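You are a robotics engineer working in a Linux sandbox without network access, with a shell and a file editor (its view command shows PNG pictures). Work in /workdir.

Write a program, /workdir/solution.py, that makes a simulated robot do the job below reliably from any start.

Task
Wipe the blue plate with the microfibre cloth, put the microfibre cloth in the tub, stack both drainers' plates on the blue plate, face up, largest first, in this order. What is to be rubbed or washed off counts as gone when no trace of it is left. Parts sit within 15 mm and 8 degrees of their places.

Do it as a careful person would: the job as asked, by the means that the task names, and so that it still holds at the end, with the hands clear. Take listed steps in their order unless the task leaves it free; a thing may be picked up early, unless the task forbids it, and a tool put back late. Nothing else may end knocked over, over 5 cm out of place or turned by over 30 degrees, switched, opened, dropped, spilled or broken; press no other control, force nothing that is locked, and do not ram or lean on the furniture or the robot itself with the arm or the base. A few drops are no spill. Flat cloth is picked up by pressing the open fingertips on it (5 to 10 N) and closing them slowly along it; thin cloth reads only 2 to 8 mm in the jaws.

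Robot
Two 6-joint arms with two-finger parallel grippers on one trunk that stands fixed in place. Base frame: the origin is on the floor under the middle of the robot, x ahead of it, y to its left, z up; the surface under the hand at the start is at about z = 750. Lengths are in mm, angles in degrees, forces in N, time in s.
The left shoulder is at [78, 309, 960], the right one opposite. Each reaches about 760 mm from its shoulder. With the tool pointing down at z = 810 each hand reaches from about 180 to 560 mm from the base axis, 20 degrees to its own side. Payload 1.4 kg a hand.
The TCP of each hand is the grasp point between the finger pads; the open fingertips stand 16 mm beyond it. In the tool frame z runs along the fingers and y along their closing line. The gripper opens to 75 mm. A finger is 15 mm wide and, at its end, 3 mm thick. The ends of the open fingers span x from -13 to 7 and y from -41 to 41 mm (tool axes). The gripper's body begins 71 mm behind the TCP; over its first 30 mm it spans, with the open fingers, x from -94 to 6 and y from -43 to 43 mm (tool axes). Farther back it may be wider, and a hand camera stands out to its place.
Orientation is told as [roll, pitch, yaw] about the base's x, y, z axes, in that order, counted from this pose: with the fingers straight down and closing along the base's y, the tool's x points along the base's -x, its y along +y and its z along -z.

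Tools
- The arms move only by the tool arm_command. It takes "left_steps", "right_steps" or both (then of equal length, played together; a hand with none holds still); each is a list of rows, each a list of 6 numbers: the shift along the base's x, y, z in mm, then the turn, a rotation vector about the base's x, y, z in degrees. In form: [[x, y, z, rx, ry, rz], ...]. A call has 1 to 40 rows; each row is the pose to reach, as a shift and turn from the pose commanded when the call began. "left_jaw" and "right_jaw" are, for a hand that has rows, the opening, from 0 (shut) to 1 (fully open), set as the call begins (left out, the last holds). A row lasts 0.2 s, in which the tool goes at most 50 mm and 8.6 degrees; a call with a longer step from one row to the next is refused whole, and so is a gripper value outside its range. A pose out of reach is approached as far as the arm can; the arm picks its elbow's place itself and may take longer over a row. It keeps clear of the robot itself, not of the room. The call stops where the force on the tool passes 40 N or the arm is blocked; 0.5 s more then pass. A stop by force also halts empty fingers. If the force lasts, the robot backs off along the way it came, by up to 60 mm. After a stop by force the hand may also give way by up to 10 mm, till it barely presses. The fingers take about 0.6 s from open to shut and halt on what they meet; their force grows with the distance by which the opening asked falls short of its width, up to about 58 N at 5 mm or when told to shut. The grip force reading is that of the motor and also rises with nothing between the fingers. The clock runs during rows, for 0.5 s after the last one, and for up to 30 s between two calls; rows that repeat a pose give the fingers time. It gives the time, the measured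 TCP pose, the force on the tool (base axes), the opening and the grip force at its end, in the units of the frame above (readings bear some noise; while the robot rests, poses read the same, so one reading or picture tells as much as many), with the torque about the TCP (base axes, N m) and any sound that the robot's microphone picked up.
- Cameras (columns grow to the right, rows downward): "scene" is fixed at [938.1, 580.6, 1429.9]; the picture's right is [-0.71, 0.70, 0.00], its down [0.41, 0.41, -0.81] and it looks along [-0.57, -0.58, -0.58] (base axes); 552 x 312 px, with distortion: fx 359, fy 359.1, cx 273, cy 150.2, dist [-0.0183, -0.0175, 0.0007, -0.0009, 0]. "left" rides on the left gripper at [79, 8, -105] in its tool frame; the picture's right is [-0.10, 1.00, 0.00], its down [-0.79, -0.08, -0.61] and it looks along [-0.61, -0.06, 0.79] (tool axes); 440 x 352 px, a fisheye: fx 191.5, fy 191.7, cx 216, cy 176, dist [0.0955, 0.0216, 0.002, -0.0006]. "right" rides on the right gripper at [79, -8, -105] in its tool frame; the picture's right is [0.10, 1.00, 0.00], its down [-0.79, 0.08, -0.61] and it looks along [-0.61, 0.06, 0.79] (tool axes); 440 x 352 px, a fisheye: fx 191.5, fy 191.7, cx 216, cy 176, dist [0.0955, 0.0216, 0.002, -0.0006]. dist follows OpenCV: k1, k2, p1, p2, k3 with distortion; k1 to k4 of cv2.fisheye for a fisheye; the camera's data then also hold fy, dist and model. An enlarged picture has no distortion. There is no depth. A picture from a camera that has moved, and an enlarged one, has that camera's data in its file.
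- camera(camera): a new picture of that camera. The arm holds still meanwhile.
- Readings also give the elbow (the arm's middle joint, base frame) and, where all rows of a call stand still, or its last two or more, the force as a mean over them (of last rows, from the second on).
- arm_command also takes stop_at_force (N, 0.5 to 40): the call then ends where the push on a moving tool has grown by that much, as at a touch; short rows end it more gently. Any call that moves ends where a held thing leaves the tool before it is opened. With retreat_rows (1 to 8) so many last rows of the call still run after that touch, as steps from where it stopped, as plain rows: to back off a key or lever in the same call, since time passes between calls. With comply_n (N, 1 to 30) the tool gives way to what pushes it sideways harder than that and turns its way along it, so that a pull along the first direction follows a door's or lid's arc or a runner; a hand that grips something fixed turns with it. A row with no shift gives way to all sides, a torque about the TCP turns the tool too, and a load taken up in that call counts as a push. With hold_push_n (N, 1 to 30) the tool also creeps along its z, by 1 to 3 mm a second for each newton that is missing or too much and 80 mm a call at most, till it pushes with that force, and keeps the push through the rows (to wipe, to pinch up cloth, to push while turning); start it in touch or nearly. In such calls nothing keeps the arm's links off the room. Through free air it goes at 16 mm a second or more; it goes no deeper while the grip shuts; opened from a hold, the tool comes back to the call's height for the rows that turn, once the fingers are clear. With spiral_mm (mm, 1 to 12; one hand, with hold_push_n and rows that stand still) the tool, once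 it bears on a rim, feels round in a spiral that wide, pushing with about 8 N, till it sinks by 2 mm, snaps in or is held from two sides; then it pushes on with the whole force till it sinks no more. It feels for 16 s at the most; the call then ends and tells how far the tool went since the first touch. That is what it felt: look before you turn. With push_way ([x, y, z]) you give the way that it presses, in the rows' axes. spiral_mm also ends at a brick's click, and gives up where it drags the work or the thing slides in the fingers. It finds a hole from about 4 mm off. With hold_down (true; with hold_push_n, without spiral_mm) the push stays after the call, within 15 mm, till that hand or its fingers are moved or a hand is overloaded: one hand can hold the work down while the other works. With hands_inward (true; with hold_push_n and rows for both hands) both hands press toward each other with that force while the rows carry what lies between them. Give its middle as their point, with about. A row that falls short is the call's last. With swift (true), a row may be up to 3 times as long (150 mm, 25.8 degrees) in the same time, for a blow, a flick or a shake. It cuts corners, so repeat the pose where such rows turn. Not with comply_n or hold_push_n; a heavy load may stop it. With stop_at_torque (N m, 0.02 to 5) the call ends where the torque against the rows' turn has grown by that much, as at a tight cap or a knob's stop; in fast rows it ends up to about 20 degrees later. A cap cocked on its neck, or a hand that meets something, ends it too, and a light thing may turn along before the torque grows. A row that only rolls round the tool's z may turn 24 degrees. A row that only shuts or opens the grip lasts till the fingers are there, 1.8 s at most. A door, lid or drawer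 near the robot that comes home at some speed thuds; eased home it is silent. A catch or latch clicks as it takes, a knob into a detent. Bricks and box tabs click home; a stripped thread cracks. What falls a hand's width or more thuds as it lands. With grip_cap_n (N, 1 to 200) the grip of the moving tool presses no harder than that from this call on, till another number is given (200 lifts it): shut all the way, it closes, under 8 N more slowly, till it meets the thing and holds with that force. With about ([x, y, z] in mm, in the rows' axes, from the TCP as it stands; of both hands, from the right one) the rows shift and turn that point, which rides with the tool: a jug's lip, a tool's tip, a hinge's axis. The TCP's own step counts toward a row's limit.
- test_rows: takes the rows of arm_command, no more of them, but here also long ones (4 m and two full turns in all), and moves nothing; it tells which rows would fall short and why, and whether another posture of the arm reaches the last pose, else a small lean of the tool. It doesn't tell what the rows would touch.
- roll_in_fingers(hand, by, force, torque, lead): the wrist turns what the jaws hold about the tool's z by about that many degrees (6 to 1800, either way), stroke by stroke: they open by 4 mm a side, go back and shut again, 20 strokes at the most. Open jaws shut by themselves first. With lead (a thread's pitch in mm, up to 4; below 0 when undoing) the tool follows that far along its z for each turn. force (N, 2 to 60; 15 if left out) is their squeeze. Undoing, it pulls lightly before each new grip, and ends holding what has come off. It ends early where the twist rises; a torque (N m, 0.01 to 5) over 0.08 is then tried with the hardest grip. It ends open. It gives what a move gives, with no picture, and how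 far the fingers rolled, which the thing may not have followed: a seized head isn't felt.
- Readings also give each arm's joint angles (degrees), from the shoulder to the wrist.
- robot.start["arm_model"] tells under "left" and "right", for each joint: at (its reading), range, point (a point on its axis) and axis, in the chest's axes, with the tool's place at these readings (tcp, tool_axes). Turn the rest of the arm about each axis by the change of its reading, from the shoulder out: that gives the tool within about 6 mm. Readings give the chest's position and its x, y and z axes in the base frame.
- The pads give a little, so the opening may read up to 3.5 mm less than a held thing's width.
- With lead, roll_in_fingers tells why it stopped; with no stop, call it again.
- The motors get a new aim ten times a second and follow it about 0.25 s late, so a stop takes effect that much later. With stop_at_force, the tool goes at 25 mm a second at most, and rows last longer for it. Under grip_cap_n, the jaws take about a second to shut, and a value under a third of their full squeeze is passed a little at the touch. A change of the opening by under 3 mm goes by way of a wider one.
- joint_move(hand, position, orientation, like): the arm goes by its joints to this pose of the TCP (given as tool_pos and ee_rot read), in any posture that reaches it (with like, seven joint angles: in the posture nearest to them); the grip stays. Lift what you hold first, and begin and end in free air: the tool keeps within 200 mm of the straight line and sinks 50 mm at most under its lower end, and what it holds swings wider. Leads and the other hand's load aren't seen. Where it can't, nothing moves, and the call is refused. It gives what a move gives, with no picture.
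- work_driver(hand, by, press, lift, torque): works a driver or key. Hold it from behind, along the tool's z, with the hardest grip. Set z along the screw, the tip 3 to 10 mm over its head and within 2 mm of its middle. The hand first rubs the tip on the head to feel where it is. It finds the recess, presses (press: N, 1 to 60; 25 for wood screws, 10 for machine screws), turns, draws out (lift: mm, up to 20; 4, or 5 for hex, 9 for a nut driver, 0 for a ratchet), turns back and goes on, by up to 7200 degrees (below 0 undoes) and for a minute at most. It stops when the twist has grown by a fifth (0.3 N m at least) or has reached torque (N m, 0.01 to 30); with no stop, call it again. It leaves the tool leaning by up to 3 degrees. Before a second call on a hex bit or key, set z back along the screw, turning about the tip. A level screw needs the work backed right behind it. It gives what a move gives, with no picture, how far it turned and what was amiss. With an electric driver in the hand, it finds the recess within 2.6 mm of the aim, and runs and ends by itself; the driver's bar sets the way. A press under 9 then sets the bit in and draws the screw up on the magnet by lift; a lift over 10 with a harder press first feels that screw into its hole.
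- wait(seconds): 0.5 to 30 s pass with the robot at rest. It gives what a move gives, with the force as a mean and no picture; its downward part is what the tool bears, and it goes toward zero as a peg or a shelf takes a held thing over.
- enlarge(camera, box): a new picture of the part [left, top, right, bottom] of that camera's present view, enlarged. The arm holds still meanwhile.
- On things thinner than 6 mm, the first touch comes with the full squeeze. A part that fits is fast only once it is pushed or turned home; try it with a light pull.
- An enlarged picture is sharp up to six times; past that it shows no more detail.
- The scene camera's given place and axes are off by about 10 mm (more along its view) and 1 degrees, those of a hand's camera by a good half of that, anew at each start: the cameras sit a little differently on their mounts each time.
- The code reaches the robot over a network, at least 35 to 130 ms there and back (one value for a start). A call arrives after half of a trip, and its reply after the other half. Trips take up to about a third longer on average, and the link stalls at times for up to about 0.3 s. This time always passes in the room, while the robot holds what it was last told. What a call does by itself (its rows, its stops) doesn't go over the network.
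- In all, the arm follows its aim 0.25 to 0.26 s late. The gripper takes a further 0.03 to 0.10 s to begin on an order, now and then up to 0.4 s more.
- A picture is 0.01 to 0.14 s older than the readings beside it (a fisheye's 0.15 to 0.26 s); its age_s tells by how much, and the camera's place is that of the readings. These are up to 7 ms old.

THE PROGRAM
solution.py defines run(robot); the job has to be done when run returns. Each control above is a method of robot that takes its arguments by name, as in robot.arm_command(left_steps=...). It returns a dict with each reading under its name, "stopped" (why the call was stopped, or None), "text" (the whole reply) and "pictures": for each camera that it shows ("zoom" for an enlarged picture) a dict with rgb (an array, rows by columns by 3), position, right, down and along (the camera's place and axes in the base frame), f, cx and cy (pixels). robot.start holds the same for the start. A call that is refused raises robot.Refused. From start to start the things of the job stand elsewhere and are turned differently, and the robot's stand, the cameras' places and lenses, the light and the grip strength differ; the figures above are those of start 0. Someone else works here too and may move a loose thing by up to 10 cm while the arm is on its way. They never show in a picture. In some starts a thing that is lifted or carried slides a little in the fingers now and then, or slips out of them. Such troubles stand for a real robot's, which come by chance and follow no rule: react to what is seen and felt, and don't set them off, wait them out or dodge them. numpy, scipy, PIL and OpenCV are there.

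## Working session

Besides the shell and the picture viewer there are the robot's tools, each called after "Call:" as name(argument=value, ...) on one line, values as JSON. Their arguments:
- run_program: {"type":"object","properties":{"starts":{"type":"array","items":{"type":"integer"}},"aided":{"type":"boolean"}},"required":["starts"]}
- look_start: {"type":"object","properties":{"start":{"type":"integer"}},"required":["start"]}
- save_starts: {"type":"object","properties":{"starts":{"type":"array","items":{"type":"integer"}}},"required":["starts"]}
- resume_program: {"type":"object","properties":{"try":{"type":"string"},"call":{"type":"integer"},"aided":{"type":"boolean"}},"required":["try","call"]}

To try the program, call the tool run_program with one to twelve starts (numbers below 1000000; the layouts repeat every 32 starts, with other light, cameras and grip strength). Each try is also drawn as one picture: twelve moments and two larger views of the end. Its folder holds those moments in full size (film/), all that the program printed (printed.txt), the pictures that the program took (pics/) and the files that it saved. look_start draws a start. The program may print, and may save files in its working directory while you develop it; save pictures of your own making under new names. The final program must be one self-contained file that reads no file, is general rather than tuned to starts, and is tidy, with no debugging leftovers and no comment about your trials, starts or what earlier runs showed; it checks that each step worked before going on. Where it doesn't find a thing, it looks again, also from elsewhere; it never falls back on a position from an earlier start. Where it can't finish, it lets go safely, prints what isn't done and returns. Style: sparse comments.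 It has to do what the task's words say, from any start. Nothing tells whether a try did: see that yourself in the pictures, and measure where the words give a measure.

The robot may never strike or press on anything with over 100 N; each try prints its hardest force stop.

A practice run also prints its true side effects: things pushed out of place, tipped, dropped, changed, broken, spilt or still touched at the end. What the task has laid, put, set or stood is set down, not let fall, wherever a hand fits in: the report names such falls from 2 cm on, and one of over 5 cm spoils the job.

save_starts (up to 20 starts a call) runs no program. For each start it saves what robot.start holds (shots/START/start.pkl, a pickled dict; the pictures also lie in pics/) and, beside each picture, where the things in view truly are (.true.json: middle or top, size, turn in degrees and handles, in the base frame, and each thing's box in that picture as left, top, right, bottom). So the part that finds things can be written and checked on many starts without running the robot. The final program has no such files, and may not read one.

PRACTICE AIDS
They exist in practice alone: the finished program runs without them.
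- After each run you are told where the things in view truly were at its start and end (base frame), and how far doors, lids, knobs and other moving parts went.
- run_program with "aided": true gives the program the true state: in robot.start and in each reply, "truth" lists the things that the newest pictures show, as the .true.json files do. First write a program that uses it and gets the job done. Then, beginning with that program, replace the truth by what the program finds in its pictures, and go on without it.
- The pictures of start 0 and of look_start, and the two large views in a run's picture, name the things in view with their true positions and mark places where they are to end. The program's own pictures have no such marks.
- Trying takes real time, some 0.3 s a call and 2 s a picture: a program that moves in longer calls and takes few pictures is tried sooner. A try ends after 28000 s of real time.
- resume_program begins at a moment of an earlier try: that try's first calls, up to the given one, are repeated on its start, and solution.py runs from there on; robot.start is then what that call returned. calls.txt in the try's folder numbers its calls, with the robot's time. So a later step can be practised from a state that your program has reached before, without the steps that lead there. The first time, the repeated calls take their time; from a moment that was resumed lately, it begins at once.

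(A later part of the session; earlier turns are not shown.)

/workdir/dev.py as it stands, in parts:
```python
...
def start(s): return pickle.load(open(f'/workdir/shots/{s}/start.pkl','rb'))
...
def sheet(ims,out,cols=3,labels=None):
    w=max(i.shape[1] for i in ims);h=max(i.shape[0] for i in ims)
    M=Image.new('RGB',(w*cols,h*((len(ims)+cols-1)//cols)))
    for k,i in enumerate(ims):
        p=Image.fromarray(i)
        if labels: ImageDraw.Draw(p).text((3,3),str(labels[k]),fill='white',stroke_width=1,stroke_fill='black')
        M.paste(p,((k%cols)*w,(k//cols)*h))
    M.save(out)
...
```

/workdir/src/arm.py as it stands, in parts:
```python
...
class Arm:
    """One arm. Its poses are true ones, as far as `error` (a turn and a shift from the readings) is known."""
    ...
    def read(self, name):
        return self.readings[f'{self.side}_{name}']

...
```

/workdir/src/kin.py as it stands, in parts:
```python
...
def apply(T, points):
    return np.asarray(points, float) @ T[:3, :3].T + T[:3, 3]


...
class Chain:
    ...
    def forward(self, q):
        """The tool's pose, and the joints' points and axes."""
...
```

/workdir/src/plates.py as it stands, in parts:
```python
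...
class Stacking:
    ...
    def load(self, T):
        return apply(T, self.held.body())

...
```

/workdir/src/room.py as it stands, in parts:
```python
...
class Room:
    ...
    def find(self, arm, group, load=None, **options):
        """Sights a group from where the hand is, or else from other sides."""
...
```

View /workdir/pics/a.png

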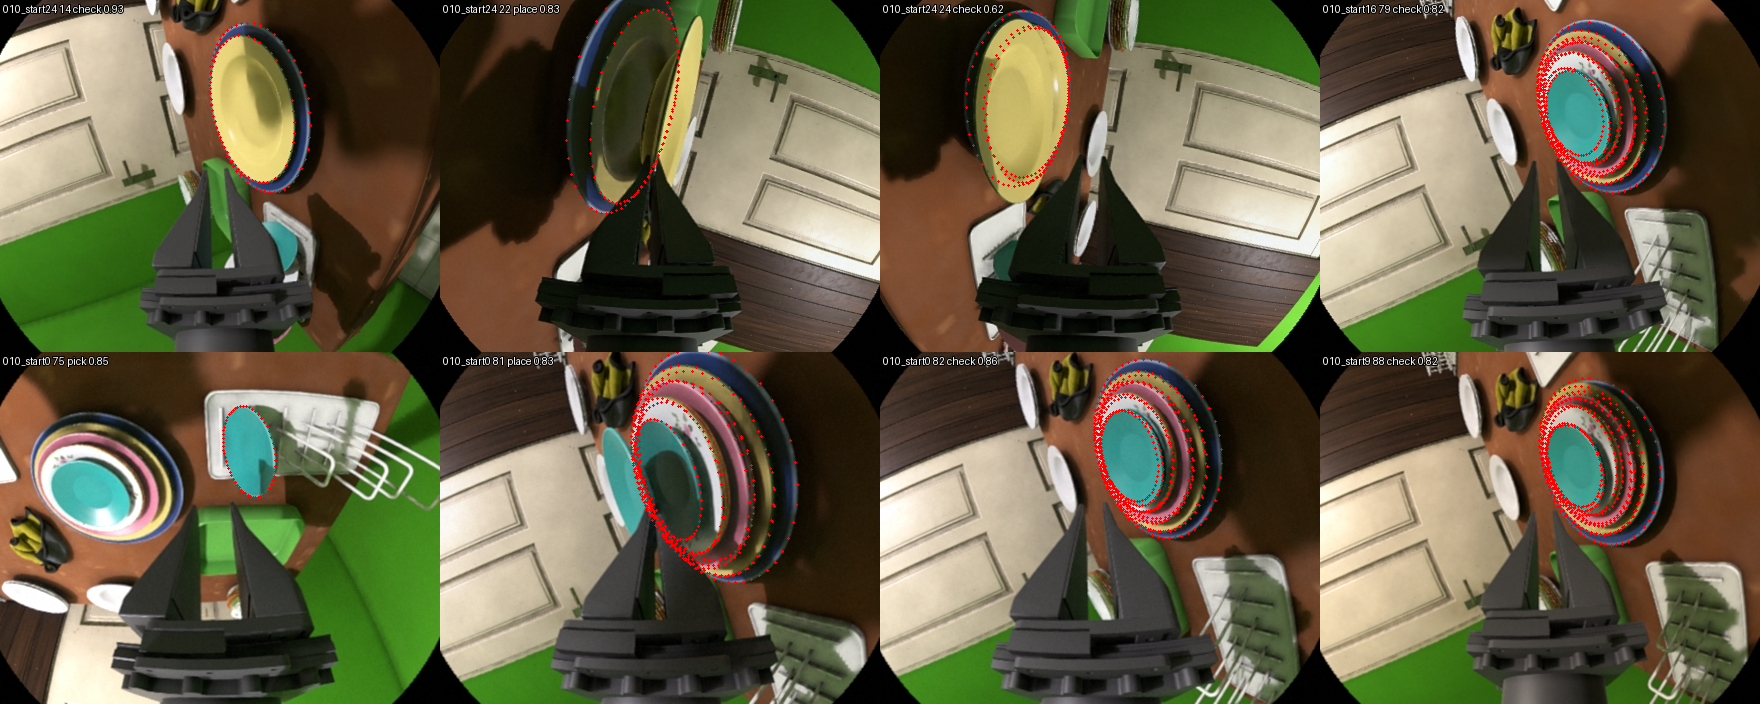

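Call:
run_program(starts=[0], aided=true)

```text
start 0: the program ran to its end; ended at 34 s after 224 calls; force stops 0; side effects: drainer left was pushed out of place; picture: runs/011_start0/film.png
truly, at the start (base frame, mm): microfibre cloth middle [627.0, -271.0, 767.0], its own corners [[518.0, -238.0, 756.0], [626.0, -274.0, 753.0], [676.0, -313.0, 753.0], [629.0, -275.0, 791.0]], 31% lying open; blue plate middle [490.0, -40.0, 765.0], turned -90.0 degrees; cloth tub top [635.0, 200.0, 754.0], turned -90.0 degrees; enamel plate middle [405.0, 363.0, 848.0], turned -61.0 degrees; enamel plate middle [389.0, -452.0, 848.0], turned 114.0 degrees; snack plate middle [408.0, 311.0, 833.0], turned -61.0 degrees; snack plate middle [411.0, 267.0, 833.0], turned -61.0 degrees; snack plate middle [390.0, -400.0, 833.0], turned 114.0 degrees; cake plate middle [414.0, 216.0, 819.0], turned -61.0 degrees; cake plate middle [391.0, -349.0, 819.0], turned 114.0 degrees; sambal dish middle [418.0, 166.0, 803.0], turned -61.0 degrees; sambal dish middle [392.0, -299.0, 803.0], turned 114.0 degrees; plate drainer middle [391.0, -349.0, 828.0], turned 89.0 degrees; plate drainer middle [411.0, 259.0, 828.0], turned -86.0 degrees
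truly, at the end (base frame, mm): microfibre cloth middle [627.0, -271.0, 767.0], its own corners [[518.0, -238.0, 754.0], [626.0, -274.0, 753.0], [676.0, -313.0, 753.0], [629.0, -275.0, 791.0]], 31% lying open; blue plate middle [520.0, -114.0, 765.0], turned -104.0 degrees; cloth tub top [649.0, 196.0, 754.0], turned -93.0 degrees; enamel plate middle [465.0, 205.0, 848.0], turned -16.0 degrees; enamel plate middle [389.0, -452.0, 848.0], turned 114.0 degrees; snack plate middle [471.0, 153.0, 833.0], turned -49.0 degrees; snack plate middle [474.0, 109.0, 833.0], turned -45.0 degrees; snack plate middle [390.0, -400.0, 833.0], turned 114.0 degrees; cake plate middle [494.0, 60.0, 819.0], turned -50.0 degrees; cake plate middle [391.0, -349.0, 819.0], turned 114.0 degrees; sambal dish middle [527.0, 12.0, 808.0], turned -126.0 degrees; sambal dish middle [392.0, -299.0, 803.0], turned 114.0 degrees; plate drainer middle [391.0, -349.0, 828.0], turned 89.0 degrees; plate drainer middle [482.0, 103.0, 828.0], turned -74.0 degrees
```

```bash
cd /workdir && cat > t8.py <<'E'
from dev import *
D=pickle.load(open('runs/011_start0/probe.pkl','rb')); d=start(0)
class R: start=d
A={s:Arm(R,s,d) for s in('left','right')}
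import collections
print(collections.Counter(('body' in t,'posture;' in t, 'short' in t) for _,_,_,t in D)); print([t for _,_,_,t in D if 'body' in t][0][:400])
import matplotlib; matplotlib.use('Agg'); import matplotlib.pyplot as plt
f,ax=plt.subplots(1,4,figsize=(18,5))
for s,T,q,t in D:
    a=A[s]; _,J,_=a.chain.forward(q); w=apply(T,[-44,0,-167]); c='r' if 'body' in t else 'g'
    for k,p in enumerate((w,J[4],J[3])): ax[k].plot(p[0],p[1]*a.sign,c+'.')
    ax[3].plot(q[2],q[3],c+'.')
plt.tight_layout(); plt.savefig('pics/a.png',dpi=80)
E
python3 t8.py 2>&1 | tail -5
```

```text
Traceback (most recent call last):
  File "/workdir/t8.py", line 7, in <module>
    import matplotlib; matplotlib.use('Agg'); import matplotlib.pyplot as plt
    ^^^^^^^^^^^^^^^^^
ModuleNotFoundError: No module named 'matplotlib'
```

```bash
cd /workdir && python3 - <<'E'
s=open('t8.py').read(); s=s[:s.index('import matplotlib')]+'''
ims=[np.full((400,400,3),255,np.uint8) for _ in range(4)]
for im in ims:
    for k in range(0,400,50): cv2.line(im,(k,0),(k,400),(220,220,220)); cv2.line(im,(0,k),(400,k),(220,220,220))
for s,T,q,t in D:
    a=A[s]; _,J,_=a.chain.forward(q); w=apply(T,[-44,0,-167]); c=(255,0,0) if 'body' in t else (0,160,0)
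    for k,p in enumerate((w,J[4],J[3])): cv2.circle(ims[k],(int(p[0]),int(100-p[1]*a.sign)),3,c,-1)
    cv2.circle(ims[3],(int((q[2]-80)*4),int(-q[3]*4)),3,c,-1)
sheet(ims,'pics/a.png',4,['wrist x, 100-y','J4','J3','(q2-80)*4, -q3*4'])
'''
open('t8.py','w').write(s)
E
python3 t8.py
```

```text
Counter({(False, False, False): 216, (True, False, True): 4})
left hand would fall short: row 1 (row 1: the arm would meet the robot's body; short by 20.0 mm and 1.0 degrees; no clear posture reaches the last pose from here; it does with the tool turned by [1.0, 11.0, -10.0] degrees about the base axes)
```

View /workdir/pics/a.png

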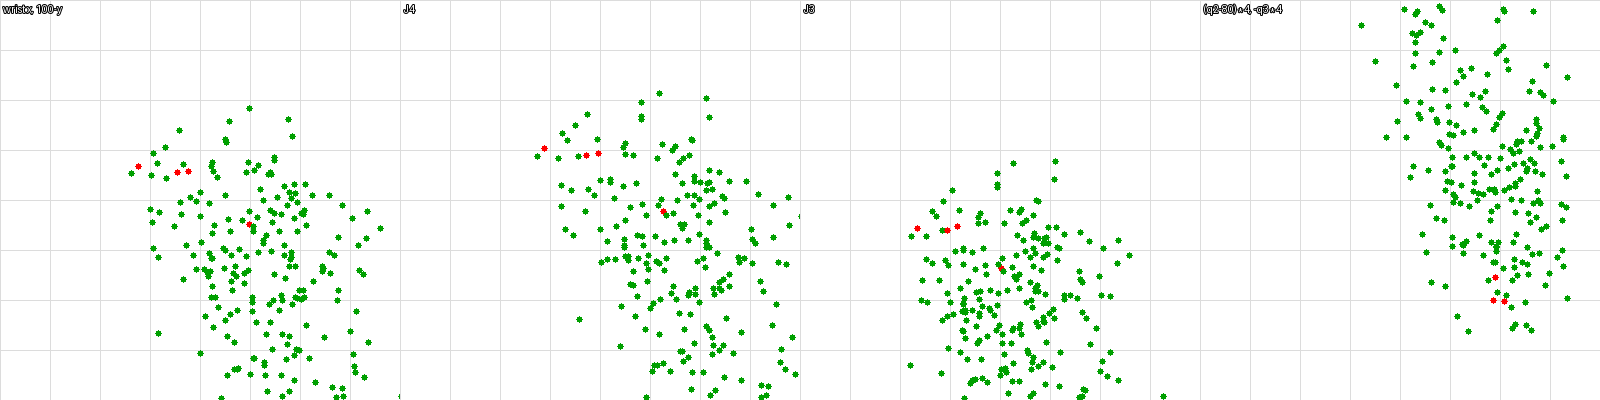

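```bash
cd /workdir && cat > t9.py <<'E'
from dev import *
D=pickle.load(open('runs/011_start0/probe.pkl','rb')); d=start(0)
class R: start=d
A={s:Arm(R,s,d) for s in('left','right')}
rows=[]
for s,T,q,t in D:
    a=A[s]; _,J,_=a.chain.forward(q); w=apply(T,[-44,0,-167])
    if 'body' in t or q[3]<-64 or w[0]<160: rows.append((q[3],s[0],'BODY' if 'body' in t else '    ',q.round(),w.round(),J[3].round(),t[t.find('short by'):][:32] if 'body' in t else ''))
for r in sorted(rows,key=lambda r:r[0]): print(*r[1:])
E
python3 t9.py
```

```text
r      [ 13.  51. 147. -83.  49.  73.] [ 325. -237.  842.] [ 260. -252.  874.] 
r      [ 37.  34. 163. -83.  81.  86.] [ 235. -166.  896.] [ 182. -207.  927.] 
r      [ -1.  42. 158. -82.  58.  74.] [ 293. -306.  871.] [ 228. -304.  905.] 
l      [ 34.  36. 162. -81.  90.  90.] [245. 173. 891.] [190. 211. 923.] 
r      [ 25.  37. 159. -81.  58.  76.] [ 274. -201.  887.] [ 213. -228.  918.] 
r      [ 35.  47. 144. -79.  68.  81.] [ 297. -132.  859.] [ 242. -171.  887.] 
l      [ 25.  30. 158. -77.  73.  84.] [282. 195. 909.] [220. 224. 937.] 
r      [ 58.  25. 161. -76. 115.  99.] [ 181. -102.  923.] [ 145. -161.  949.] 
r BODY [ 71.  37. 156. -75. 133. 110.] [138. -66. 885.] [ 118. -128.  919.] short by 19.0 mm and 2.0 degrees
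r BODY [ 63.  40. 153. -75. 116. 103.] [177. -72. 877.] [ 148. -130.  911.] short by 33.0 mm and 2.0 degrees
r      [ 58.  26. 172. -75. 119. 108.] [ 153. -148.  904.] [ 121. -200.  945.] 
r      [ 56.  30. 157. -74.  97.  93.] [201. -92. 911.] [ 163. -148.  939.] 
l      [ -8.  43. 154. -73.  37.  62.] [302. 337. 860.] [242. 327. 902.] 
r      [ 47.  44. 141. -72.  96.  93.] [268. -75. 870.] [ 223. -124.  900.] 
r      [ 10.  23. 166. -71.  70.  80.] [ 264. -265.  917.] [ 201. -276.  952.] 
r      [ 30.  45. 138. -71.  63.  80.] [ 338. -138.  873.] [ 280. -172.  901.] 
r      [ 68.  29. 158. -70. 124. 106.] [151. -75. 907.] [ 127. -136.  940.] 
l BODY [ 61.  38. 152. -70. 120. 106.] [189.  71. 880.] [158. 127. 917.] short by 20.0 mm and 1.0 degrees
l      [ 24.  34. 152. -70.  60.  76.] [304. 191. 897.] [243. 217. 930.] 
l BODY [ 43.  33. 154. -69.  81.  85.] [249. 124. 895.] [202. 168. 929.] short by 6.0 mm and 1.0 degrees;
l      [ 72.  27. 159. -69. 130. 108.] [131.  74. 912.] [112. 136. 946.] 
r      [ 47.  23. 162. -69. 126. 106.] [ 213. -133.  921.] [ 168. -182.  954.] 
r      [ 51.  23. 167. -68. 130. 112.] [ 186. -146.  912.] [ 147. -194.  951.] 
l      [ 53.  33. 156. -67. 127. 111.] [210. 103. 889.] [172. 153. 929.] 
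r      [ 12.  24. 159. -67.  60.  77.] [ 297. -249.  923.] [ 232. -263.  955.] 
r      [ 44.   7. 171. -67.  94.  91.] [ 197. -170.  952.] [ 147. -217.  979.] 
l      [  6.  27. 162. -66.  50.  68.] [281. 275. 904.] [220. 282. 944.] 
r      [ 44.  33. 154. -66. 117. 105.] [ 243. -120.  892.] [ 198. -164.  931.] 
l      [ 17.  34. 153. -66.  64.  75.] [307. 225. 890.] [247. 243. 928.] 
l      [ 25.  25. 161. -66.  71.  79.] [270. 204. 912.] [212. 230. 949.] 
r      [ 15.  28. 159. -65.  58.  72.] [ 289. -237.  905.] [ 229. -253.  943.] 
r      [ 42.   6. 169. -64. 107.  97.] [ 204. -169.  955.] [ 154. -215.  982.] 
l      [ 69.  17. 152. -47. 136. 115.] [154.  54. 941.] [132. 112. 981.] 
r      [ 62.  -5. 166. -44. 117. 103.] [ 152. -122.  978.] [ 122. -180. 1012.] 
l      [ 65.   7. 163. -40. 122. 114.] [150. 109. 943.] [127. 160. 990.] 
l      [ 67.   5. 151. -27. 119. 111.] [158.  63. 980.] [ 136.  117. 1026.] 
l      [ 55. -12. 168. -25. 122. 115.] [158. 157. 969.] [ 127.  203. 1018.] 
l      [ 62. -12. 157. -17. 121. 112.] [ 159.  112. 1006.] [ 132.  164. 1051.] 
l      [ 34. -50. 170.   8. 102. 100.] [ 158.  233. 1014.] [ 111.  266. 1060.] 
```

```bash
cd /workdir && ls -la . src runs && cat build.sh && wc -l src/*.py && cat src/kin.py src/cam.py src/fit.py
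```

```text
.:
total 160
drwxr-xr-x  9 agent agent  4096 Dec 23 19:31 .
drwxr-xr-x 22 root  root   4096 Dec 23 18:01 ..
drwxr-xr-x  2 agent agent  4096 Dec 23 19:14 __pycache__
-rwxr-xr-x  1 agent agent   327 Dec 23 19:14 build.sh
-rw-r--r--  1 agent agent  2588 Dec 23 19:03 dev.py
-rw-r--r--  1 agent agent  4266 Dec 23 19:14 mock.py
-rw-r--r--  1 agent agent   628 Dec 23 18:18 mont.py
drwxr-xr-x  2 agent agent  4096 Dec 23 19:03 old
drwxr-xr-x  2 agent agent  4096 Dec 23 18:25 pics
drwxr-xr-x 25 agent agent  4096 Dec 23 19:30 runs
drwxr-xr-x 35 agent agent  4096 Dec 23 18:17 shots
-rw-r--r--  1 agent agent   634 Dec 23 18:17 show_truth.py
-rw-r--r--  1 agent agent  1020 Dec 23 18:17 show_truth2.py
-rw-r--r--  1 agent agent  1142 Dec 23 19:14 showlog.py
-rw-r--r--  1 agent agent 52159 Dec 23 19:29 solution.py
drwxr-xr-x  2 agent agent  4096 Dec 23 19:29 src
drwxr-xr-x  3 agent agent  4096 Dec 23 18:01 start0
-rw-r--r--  1 agent agent   499 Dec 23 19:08 sv.py
-rw-r--r--  1 agent agent  1188 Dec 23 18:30 t1.py
-rw-r--r--  1 agent agent   647 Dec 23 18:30 t2.py
-rw-r--r--  1 agent agent   669 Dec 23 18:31 t3.py
-rw-r--r--  1 agent agent  2140 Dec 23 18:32 t4.py
-rw-r--r--  1 agent agent   475 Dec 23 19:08 t5.py
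-rw-r--r--  1 agent agent  1203 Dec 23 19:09 t6.py
-rw-r--r--  1 agent agent   931 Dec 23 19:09 t7.py
-rw-r--r--  1 agent agent   850 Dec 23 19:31 t8.py
-rw-r--r--  1 agent agent   473 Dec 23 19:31 t9.py

runs:
total 100
drwxr-xr-x 25 agent agent 4096 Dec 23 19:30 .
drwxr-xr-x  9 agent agent 4096 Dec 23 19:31 ..
drwxr-xr-x  4 agent agent 4096 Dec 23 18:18 004_start0
drwxr-xr-x  4 agent agent 4096 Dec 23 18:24 005_start0
drwxr-xr-x  4 agent agent 4096 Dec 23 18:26 006_start0
drwxr-xr-x  4 agent agent 4096 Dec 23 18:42 007_start0
drwxr-xr-x  4 agent agent 4096 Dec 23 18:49 008_start0
drwxr-xr-x  4 agent agent 4096 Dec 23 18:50 008_start9
drwxr-xr-x  4 agent agent 4096 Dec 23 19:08 009_start11
drwxr-xr-x  4 agent agent 4096 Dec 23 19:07 009_start14
drwxr-xr-x  4 agent agent 4096 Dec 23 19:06 009_start16
drwxr-xr-x  4 agent agent 4096 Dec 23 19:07 009_start18
drwxr-xr-x  4 agent agent 4096 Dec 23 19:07 009_start2
drwxr-xr-x  4 agent agent 4096 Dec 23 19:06 009_start23
drwxr-xr-x  4 agent agent 4096 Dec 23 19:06 009_start24
drwxr-xr-x  4 agent agent 4096 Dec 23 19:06 009_start27
drwxr-xr-x  4 agent agent 4096 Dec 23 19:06 009_start30
drwxr-xr-x  4 agent agent 4096 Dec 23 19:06 009_start31
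drwxr-xr-x  4 agent agent 4096 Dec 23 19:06 009_start33
drwxr-xr-x  4 agent agent 4096 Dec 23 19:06 009_start9
drwxr-xr-x  4 agent agent 4096 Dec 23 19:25 010_start0
drwxr-xr-x  4 agent agent 4096 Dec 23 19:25 010_start16
drwxr-xr-x  4 agent agent 4096 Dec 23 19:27 010_start24
drwxr-xr-x  4 agent agent 4096 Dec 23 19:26 010_start9
drwxr-xr-x  4 agent agent 4096 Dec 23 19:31 011_start0

src:
total 124
drwxr-xr-x 2 agent agent 4096 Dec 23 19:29 .
drwxr-xr-x 9 agent agent 4096 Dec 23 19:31 ..
-rw-r--r-- 1 agent agent 6798 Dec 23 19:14 arm.py
-rw-r--r-- 1 agent agent 3061 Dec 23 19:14 cam.py
-rw-r--r-- 1 agent agent 7605 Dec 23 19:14 cloth.py
-rw-r--r-- 1 agent agent 4973 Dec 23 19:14 debug.py
-rw-r--r-- 1 agent agent 1875 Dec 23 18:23 e1.py
-rw-r--r-- 1 agent agent 1072 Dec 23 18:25 e2.py
-rw-r--r-- 1 agent agent 6941 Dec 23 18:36 e3.py
-rw-r--r-- 1 agent agent 2130 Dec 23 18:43 e4.py
-rw-r--r-- 1 agent agent  533 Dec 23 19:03 e5.py
-rw-r--r-- 1 agent agent  904 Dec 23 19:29 e6.py
-rw-r--r-- 1 agent agent 1423 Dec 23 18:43 e_common.py
-rw-r--r-- 1 agent agent 2921 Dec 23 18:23 explore_motion.py
-rw-r--r-- 1 agent agent 6845 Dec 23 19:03 fit.py
-rw-r--r-- 1 agent agent 4977 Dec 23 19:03 kin.py
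-rw-r--r-- 1 agent agent 3498 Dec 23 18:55 kin_old.py
-rw-r--r-- 1 agent agent  404 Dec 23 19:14 main.py
-rw-r--r-- 1 agent agent 9419 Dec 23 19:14 plates.py
-rw-r--r-- 1 agent agent 8120 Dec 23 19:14 room.py
-rw-r--r-- 1 agent agent 4430 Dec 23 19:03 things.py
#!/bin/bash
# usage: build.sh [final | "python lines to append"]
cd /workdir/src
cat kin.py cam.py fit.py things.py arm.py room.py cloth.py plates.py main.py > ../solution.py
if [ "$1" != final ]; then cat debug.py >> ../solution.py; echo "$1" >> ../solution.py; fi
python3 -m py_compile ../solution.py && wc -l ../solution.py
  143 src/arm.py
   64 src/cam.py
  169 src/cloth.py
   92 src/debug.py
   36 src/e1.py
   20 src/e2.py
   85 src/e3.py
   28 src/e4.py
   12 src/e5.py
   17 src/e6.py
   21 src/e_common.py
   62 src/explore_motion.py
  139 src/fit.py
  138 src/kin.py
  111 src/kin_old.py
   16 src/main.py
  202 src/plates.py
  153 src/room.py
  110 src/things.py
 1618 total
"""Wipes the blue plate, puts the cloth in the tub, and stacks the drainers' plates on the blue plate.

Plates are found by fitting their rims to the edges in the hand cameras' pictures. The same fits tell how far
a hand truly is from where it is read, so each grasp and each set-down is aimed from a close look.
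"""
from collections import namedtuple
from functools import cached_property

import cv2
import numpy as np
from scipy.spatial import cKDTree
from scipy.spatial.transform import Rotation

UP = np.array([0.0, 0.0, 1.0])
LEVEL = np.array([1.0, 1.0, 0.0])
TOOL_DOWN = np.diag([-1.0, 1.0, -1.0])


# ---------------------------------------------------------------- geometry

def unit(v):
    v = np.asarray(v, float)
    return v / np.linalg.norm(v, axis=-1, keepdims=True)


def rot(vector):
    """Rotation matrix of a rotation vector in degrees."""
    return cv2.Rodrigues(np.radians(np.asarray(vector, float)))[0]


def rotvec(R):
    return Rotation.from_matrix(R).as_rotvec(degrees=True)


def pose(R, p):
    T = np.eye(4)
    T[:3, :3], T[:3, 3] = R, p
    return T


def inv(T):
    return pose(T[:3, :3].T, -T[:3, :3].T @ T[:3, 3])


def apply(T, points):
    return np.asarray(points, float) @ T[:3, :3].T + T[:3, 3]


def shifted(T, shift):
    return pose(T[:3, :3], T[:3, 3] + shift)


def backed(T, distance):
    """A tool pose drawn back along its fingers."""
    return shifted(T, -distance * T[:3, 2])


def frame(z, y, p):
    """Pose at p with this z axis and its y axis as near to y as can be."""
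    z = unit(z)
    x = unit(np.cross(y, z))
    return pose(np.column_stack([x, np.cross(z, x), z]), p)


def heading(degrees):
    return np.array([np.cos(np.radians(degrees)), np.sin(np.radians(degrees)), 0.0])


def azimuth(v):
    return np.degrees(np.arctan2(v[1], v[0]))


def angle_about(axis, a, b):
    """The turn about the axis that takes a to b."""
    return np.degrees(np.arctan2(axis @ np.cross(a, b), a @ b - (a @ axis) * (b @ axis)))


def gap(A, B):
    """Shift and turn from pose A to pose B, in the base's axes."""
    return np.r_[B[:3, 3] - A[:3, 3], rotvec(B[:3, :3] @ A[:3, :3].T)]


def between(A, B, t):
    d = gap(A, B) * t
    return pose(rot(d[3:]) @ A[:3, :3], A[:3, 3] + d[:3])


class Chain:
    """Kinematics of one arm (yaw, three pitch joints, yaw, roll), from the robot's own description."""

    def __init__(self, model, chest):
        self.used = [i for i, (low, high) in enumerate(model['range']) if high > low]
        self.at = np.array(model['at'], float)[self.used]
        self.low, self.high = np.array(model['range'], float)[self.used].T
        self.points = apply(chest, np.array(model['point'])[self.used])
        self.axes = unit(np.array(model['axis'])[self.used]) @ chest[:3, :3].T
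        self.tool = chest @ frame(model['tool_axes'][2], model['tool_axes'][1], model['tcp'])
        self.base = self.points[0]
        self.wrist = self.points[4] + self.axes[4] * ((self.points[5] - self.points[4]) @ self.axes[4])

    def forward(self, q):
        """The tool's pose, and the joints' points and axes."""
        R, t = np.eye(3), np.zeros(3)
        points, axes = [], []
        for point, axis, turn in zip(self.points, self.axes, q - self.at):
            points.append(R @ point + t)
            axes.append(R @ axis)
            R = R @ rot(axis * turn)
            t = points[-1] - R @ point
        return pose(R, t) @ self.tool, np.array(points), np.array(axes)

    def solve(self, T):
        """Joint angles for T, within their limits or not; None if T is too far away."""
        swivel, pitch, _, _, yaw, roll = self.axes
        motion = T @ inv(self.tool)
        wrist = apply(motion, self.wrist) - self.base
        q0 = angle_about(swivel, self.wrist - self.base, wrist)
        back = rot(-q0 * swivel)
        R = back @ motion[:3, :3]
        total = angle_about(pitch, np.cross(pitch, roll), np.cross(pitch, R @ roll))
        pitched = rot(total * pitch)
        q4 = angle_about(yaw, roll, pitched.T @ R @ roll)
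        q5 = angle_about(roll, yaw, (pitched @ rot(q4 * yaw)).T @ R @ yaw)
        reach = back @ wrist + self.base + pitched @ (self.points[3] - self.wrist) - self.points[1]
        upper, lower = np.diff(self.points[1:4], axis=0)
        a, b, c = (np.linalg.norm(np.cross(pitch, v)) for v in (upper, lower, reach))
        if not abs(a - b) < c < a + b:
            return None
        q2 = np.degrees(np.arccos((c * c - a * a - b * b) / (2 * a * b))) - angle_about(pitch, upper, lower)
        q1 = angle_about(pitch, upper + rot(q2 * pitch) @ lower, reach)
        middle = (self.low + self.high) / 2
        return (self.at + [q0, q1, q2, total - q1 - q2, q4, q5] - middle + 180) % 360 - 180 + middle

    def margin(self, q):
        """Degrees to the nearest joint limit, a nearly straight elbow counting as one."""
        if q is None:
            return -90.0
        return min((q - self.low).min(), (self.high - q).min(), (q[2] - 24) / 2)


# ---------------------------------------------------------------- cameras

class View:
    """A picture with its camera's pose and lens."""

    def __init__(self, picture):
        self.rgb = np.asarray(picture['rgb'])
        self.T = self.stated = frame(picture['along'], picture['down'], picture['position'])
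        self.f = np.array([picture['f'], picture.get('fy', picture['f'])], float)
        self.c = np.array([picture['cx'], picture['cy']], float)
        self.model = picture.get('model')
        self.dist = np.asarray(picture.get('dist', np.zeros(5)), float)
        self.size = np.array(self.rgb.shape[1::-1])
        self.clear = np.ones(self.rgb.shape[:2], bool)
        self.clear[:3] = self.clear[-3:] = self.clear[:, :3] = self.clear[:, -3:] = False
        if self.model == 'fisheye':
            v, u = np.indices(self.clear.shape)
            self.clear &= np.hypot(u - self.c[0], v - self.c[1]) < 1.15 * self.f[0]

    @cached_property
    def edges(self):
        return Edges(self.rgb)

    def shows(self, px):
        u, v = np.moveaxis(np.clip(np.rint(px), 0, self.size - 1).astype(int), -1, 0)
        return self.clear[v, u]

    def cover(self, points, margin=5):
        """Marks the convex body with these corners as standing in the way."""
        t = np.linspace(0, 1, 7)[:, None, None, None]
        px = self.project((points[:, None] * t + points * (1 - t)).reshape(-1, 3))
        hull = cv2.convexHull(np.clip(px, -2000, 2000).astype(np.int32))
        mask = cv2.fillConvexPoly(np.zeros(self.clear.shape, np.uint8), hull, 1)
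        self.clear &= cv2.polylines(mask, [hull], True, 1, 2 * margin) == 0

    def pixels(self, P):
        """Pixels of points given in the camera's frame."""
        k = self.dist
        if self.model == 'fisheye':
            r = np.hypot(P[..., 0], P[..., 1]) + 1e-9
            t = np.arctan2(r, P[..., 2])
            s = np.minimum(t, 1.6) ** 2
            xy = P[..., :2] * (t * (1 + s * (k[0] + s * (k[1] + s * (k[2] + s * k[3])))) / r)[..., None]
        else:
            xy = P[..., :2] / np.maximum(P[..., 2:], 1e-3)
            if self.model == 'radial':
                x, y = xy[..., 0], xy[..., 1]
                s = np.minimum(x * x + y * y, 1.5)
                g = 1 + s * (k[0] + s * (k[1] + s * k[4]))
                xy = np.stack([x * g + 2 * k[2] * x * y + k[3] * (s + 2 * x * x),
                               y * g + k[2] * (s + 2 * y * y) + 2 * k[3] * x * y], -1)
        return xy * self.f + self.c

    def project(self, points):
        return self.pixels(apply(inv(self.T), points))

    def plan(self, middle, size, step):
        """The level square about a point, as seen from above: its colours, where it is in sight, and its points."""
        ticks = np.arange(-size / 2, size / 2 + step, step)
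        points = middle + np.stack([*np.meshgrid(ticks, ticks, indexing='ij'), np.zeros((len(ticks),) * 2)], -1)
        px = self.project(points).astype(np.float32)
        return cv2.remap(self.rgb, px, None, cv2.INTER_LINEAR), self.shows(px), points


# ---------------------------------------------------------------- fitting outlines to a picture

class Edges:
    """The thin colour edges of a picture, with their directions."""
    BINS = 12

    def __init__(self, rgb):
        root = np.sqrt(cv2.GaussianBlur(rgb.astype(np.float32), (0, 0), 0.9) + 12)
        grey = root.mean(2, keepdims=True)
        tones = np.concatenate([grey, 1.6 * (root - grey)], 2)
        gx, gy = (cv2.Sobel(tones, cv2.CV_32F, *d, ksize=3, scale=0.125) for d in ((1, 0), (0, 1)))
        a, b, c = (gx * gx).sum(2), (gx * gy).sum(2), (gy * gy).sum(2)
        power = np.sqrt(np.hypot(a - c, 2 * b))
        angle = 0.5 * np.arctan2(2 * b, a - c)
        v, u = np.indices(power.shape, dtype=np.float32)
        nx, ny = np.cos(angle), np.sin(angle)
        ahead, behind = (cv2.remap(power, u + s * nx, v + s * ny, cv2.INTER_LINEAR) for s in (1, -1))
        peak = (power >= ahead) & (power > behind) & (power > max(0.13, 2.5 * np.median(power)))
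        step = (0.5 * (behind - ahead) / np.minimum(ahead + behind - 2 * power, -1e-6))[peak]
        self.normals = np.column_stack([nx[peak], ny[peak]])
        self.points = np.column_stack([u[peak], v[peak]]) + self.normals * step[:, None]
        self.tree = cKDTree(self.key(self.points, self.normals))
        self.distance = np.empty((self.BINS,) + power.shape, np.float32)
        for k in range(self.BINS):
            alike = peak & (np.abs(np.cos(angle - k * np.pi / self.BINS)) > np.cos(np.radians(17)))
            self.distance[k] = cv2.distanceTransform((~alike).astype(np.uint8), cv2.DIST_L2, 3)

    @staticmethod
    def key(points, normals):
        x, y = normals.T
        return np.column_stack([points, 4 * (x * x - y * y), 8 * x * y])


def spin(axis, about=(0, 0, 0)):
    """The twist of a turn by the rotation vector `axis` (degrees) about a point."""
    w = np.radians(np.asarray(axis, float))
    return np.r_[w, np.cross(about, w)]


def slide(shift):
    return np.r_[0.0, 0.0, 0.0, shift]


def motions(twists):
    """The rigid motions of an array of twists."""
    w, v = twists[..., :3], twists[..., 3:]
    M = np.zeros(twists.shape[:-1] + (4, 4))
    M[..., :3, :3] = Rotation.from_rotvec(w.reshape(-1, 3)).as_matrix().reshape(w.shape + (3,))
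    M[..., :3, 3] = v + np.cross(w, v + np.cross(w, v) / 3) / 2
    M[..., 3, 3] = 1
    return M


class Fit:
    """Lays the shapes' outlines on a picture's edges.

    A freedom is a twist of one standard deviation and the shape that it moves (None for all).
    """

    def __init__(self, view, shapes, freedoms, screens=(), tries=3000):
        self.view, self.shapes, self.screens = view, list(shapes), list(screens)
        self.samples = {n: np.array([shape.outline(n) for shape in shapes]) for n in (36, 120)}
        self.modes = np.zeros((len(freedoms), len(shapes), 6))
        for mode, (twist, which) in zip(self.modes, freedoms):
            mode[slice(None) if which is None else which] = twist
        self.score, self.x, self.found = max(map(self.refine, self.search(tries)), key=lambda result: result[0])

    def motion(self, part=np.s_[:], x=None):
        """How a part of the freedoms moves each shape."""
        return motions(np.tensordot((self.x if x is None else x)[..., part], self.modes[part], 1))

    def points(self, x, n):
        M = self.motion(x=x)
        return self.samples[n] @ M[..., :3, :3].swapaxes(-1, -2) + M[..., None, :3, 3]

    def pixels(self, x, n):
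        """Pixels along the outlines, and the outlines' normals there."""
        px = self.view.project(self.points(x, n))
        return px, unit(np.gradient(px, axis=-2)[..., ::-1] * [1, -1] + 1e-9)

    def visible(self, x, n):
        points = self.points(x, n)
        shapes = [shape.at(M) for shape, M in zip(self.shapes, self.motion(x=x))]
        shown = self.view.shows(self.view.project(points))
        for k in range(len(shapes)):
            for other in shapes[:k] + shapes[k + 1:] + self.screens:
                shown[k] &= ~other.hides(self.view.T[:3, 3], points[k])
        return shown

    def match(self, x, shown, blur):
        px, normals = (a[..., shown, :] for a in self.pixels(x, 36))
        u, v = np.moveaxis(np.clip(np.rint(px), 0, self.view.size - 1).astype(int), -1, 0)
        k = np.rint(np.arctan2(normals[..., 1], normals[..., 0]) * Edges.BINS / np.pi).astype(int)
        near = 1 / (1 + (self.view.edges.distance[k % Edges.BINS, v, u] / blur) ** 2)
        return np.where(self.view.clear[v, u], near, 0.25).mean(-1)

    def search(self, tries):
        """Several good guesses, by annealed random search."""
        rng = np.random.default_rng(1)
        m = len(self.modes)
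        shown = self.visible(np.zeros(m), 36)
        if shown.sum() < 6:
            shown[:] = True
        x = rng.normal(size=(tries, m))
        x[0] = 0
        px = self.pixels(np.vstack([np.zeros(m), 0.01 * np.eye(m)]), 36)[0][:, shown]
        J = (px[1:] - px[0]).reshape(m, -1) * 100 / np.sqrt(shown.sum())
        stiffness, ways = np.linalg.eigh(J @ J.T)
        for blur, count in ((7, 120), (5, 80), (3.5, 50), (2.5, 30), (1.8, 8)):
            score = np.concatenate([self.match(part, shown, blur) for part in np.array_split(x, len(x) // 1000 + 1)])
            best, rest = [], x[np.argsort(0.004 * (x * x).sum(1) - score)[:1500]]
            while len(rest) and len(best) < count:
                best.append(rest[0])
                rest = rest[np.linalg.norm((rest - rest[0]) @ J, axis=1) > 0.9 * blur]
            spread = ways / np.sqrt(4 + np.abs(stiffness) / (0.55 * blur) ** 2)
            x = np.repeat(best, 1500 // len(best), 0)
            x = np.vstack([best, x + rng.normal(size=x.shape) @ spread.T])
        return best + [np.zeros(m)]

    def refine(self, x):
        """Least squares from a guess. Gives the score, the unknowns, and each outline's share that lies on edges."""
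        m, edges = len(x), self.view.edges
        for gate in (4, 3, 2, 1.5, 1.2, 1, 1):
            shown = self.visible(x, 120)
            if shown.sum() < 8:
                return 0.0, x, np.zeros(len(shown))
            px, normals = self.pixels(x + np.vstack([np.zeros(m), 0.01 * np.eye(m)]), 120)
            px, normals = px[:, shown], normals[0, shown]
            off, near = edges.tree.query(Edges.key(px[0], normals))
            error = ((edges.points[near] - px[0]) * normals).sum(1)
            weight = 1 / (1 + (off / (1.5 * gate)) ** 4) / (1 + (error / gate) ** 2)
            J = ((px[1:] - px[0]) * normals).sum(2) * 100
            JW = J * weight / (3 * gate) ** 2
            x = x + np.linalg.solve(JW @ J.T + np.eye(m), JW @ error - x)
        hits = np.zeros(shown.shape)
        hits[shown] = 1 / (1 + (off / 2) ** 4)
        return hits.sum() / (shown.sum() + 12) - 0.004 * x @ x, x, hits.sum(1) / (shown.sum(1) + 4)
```

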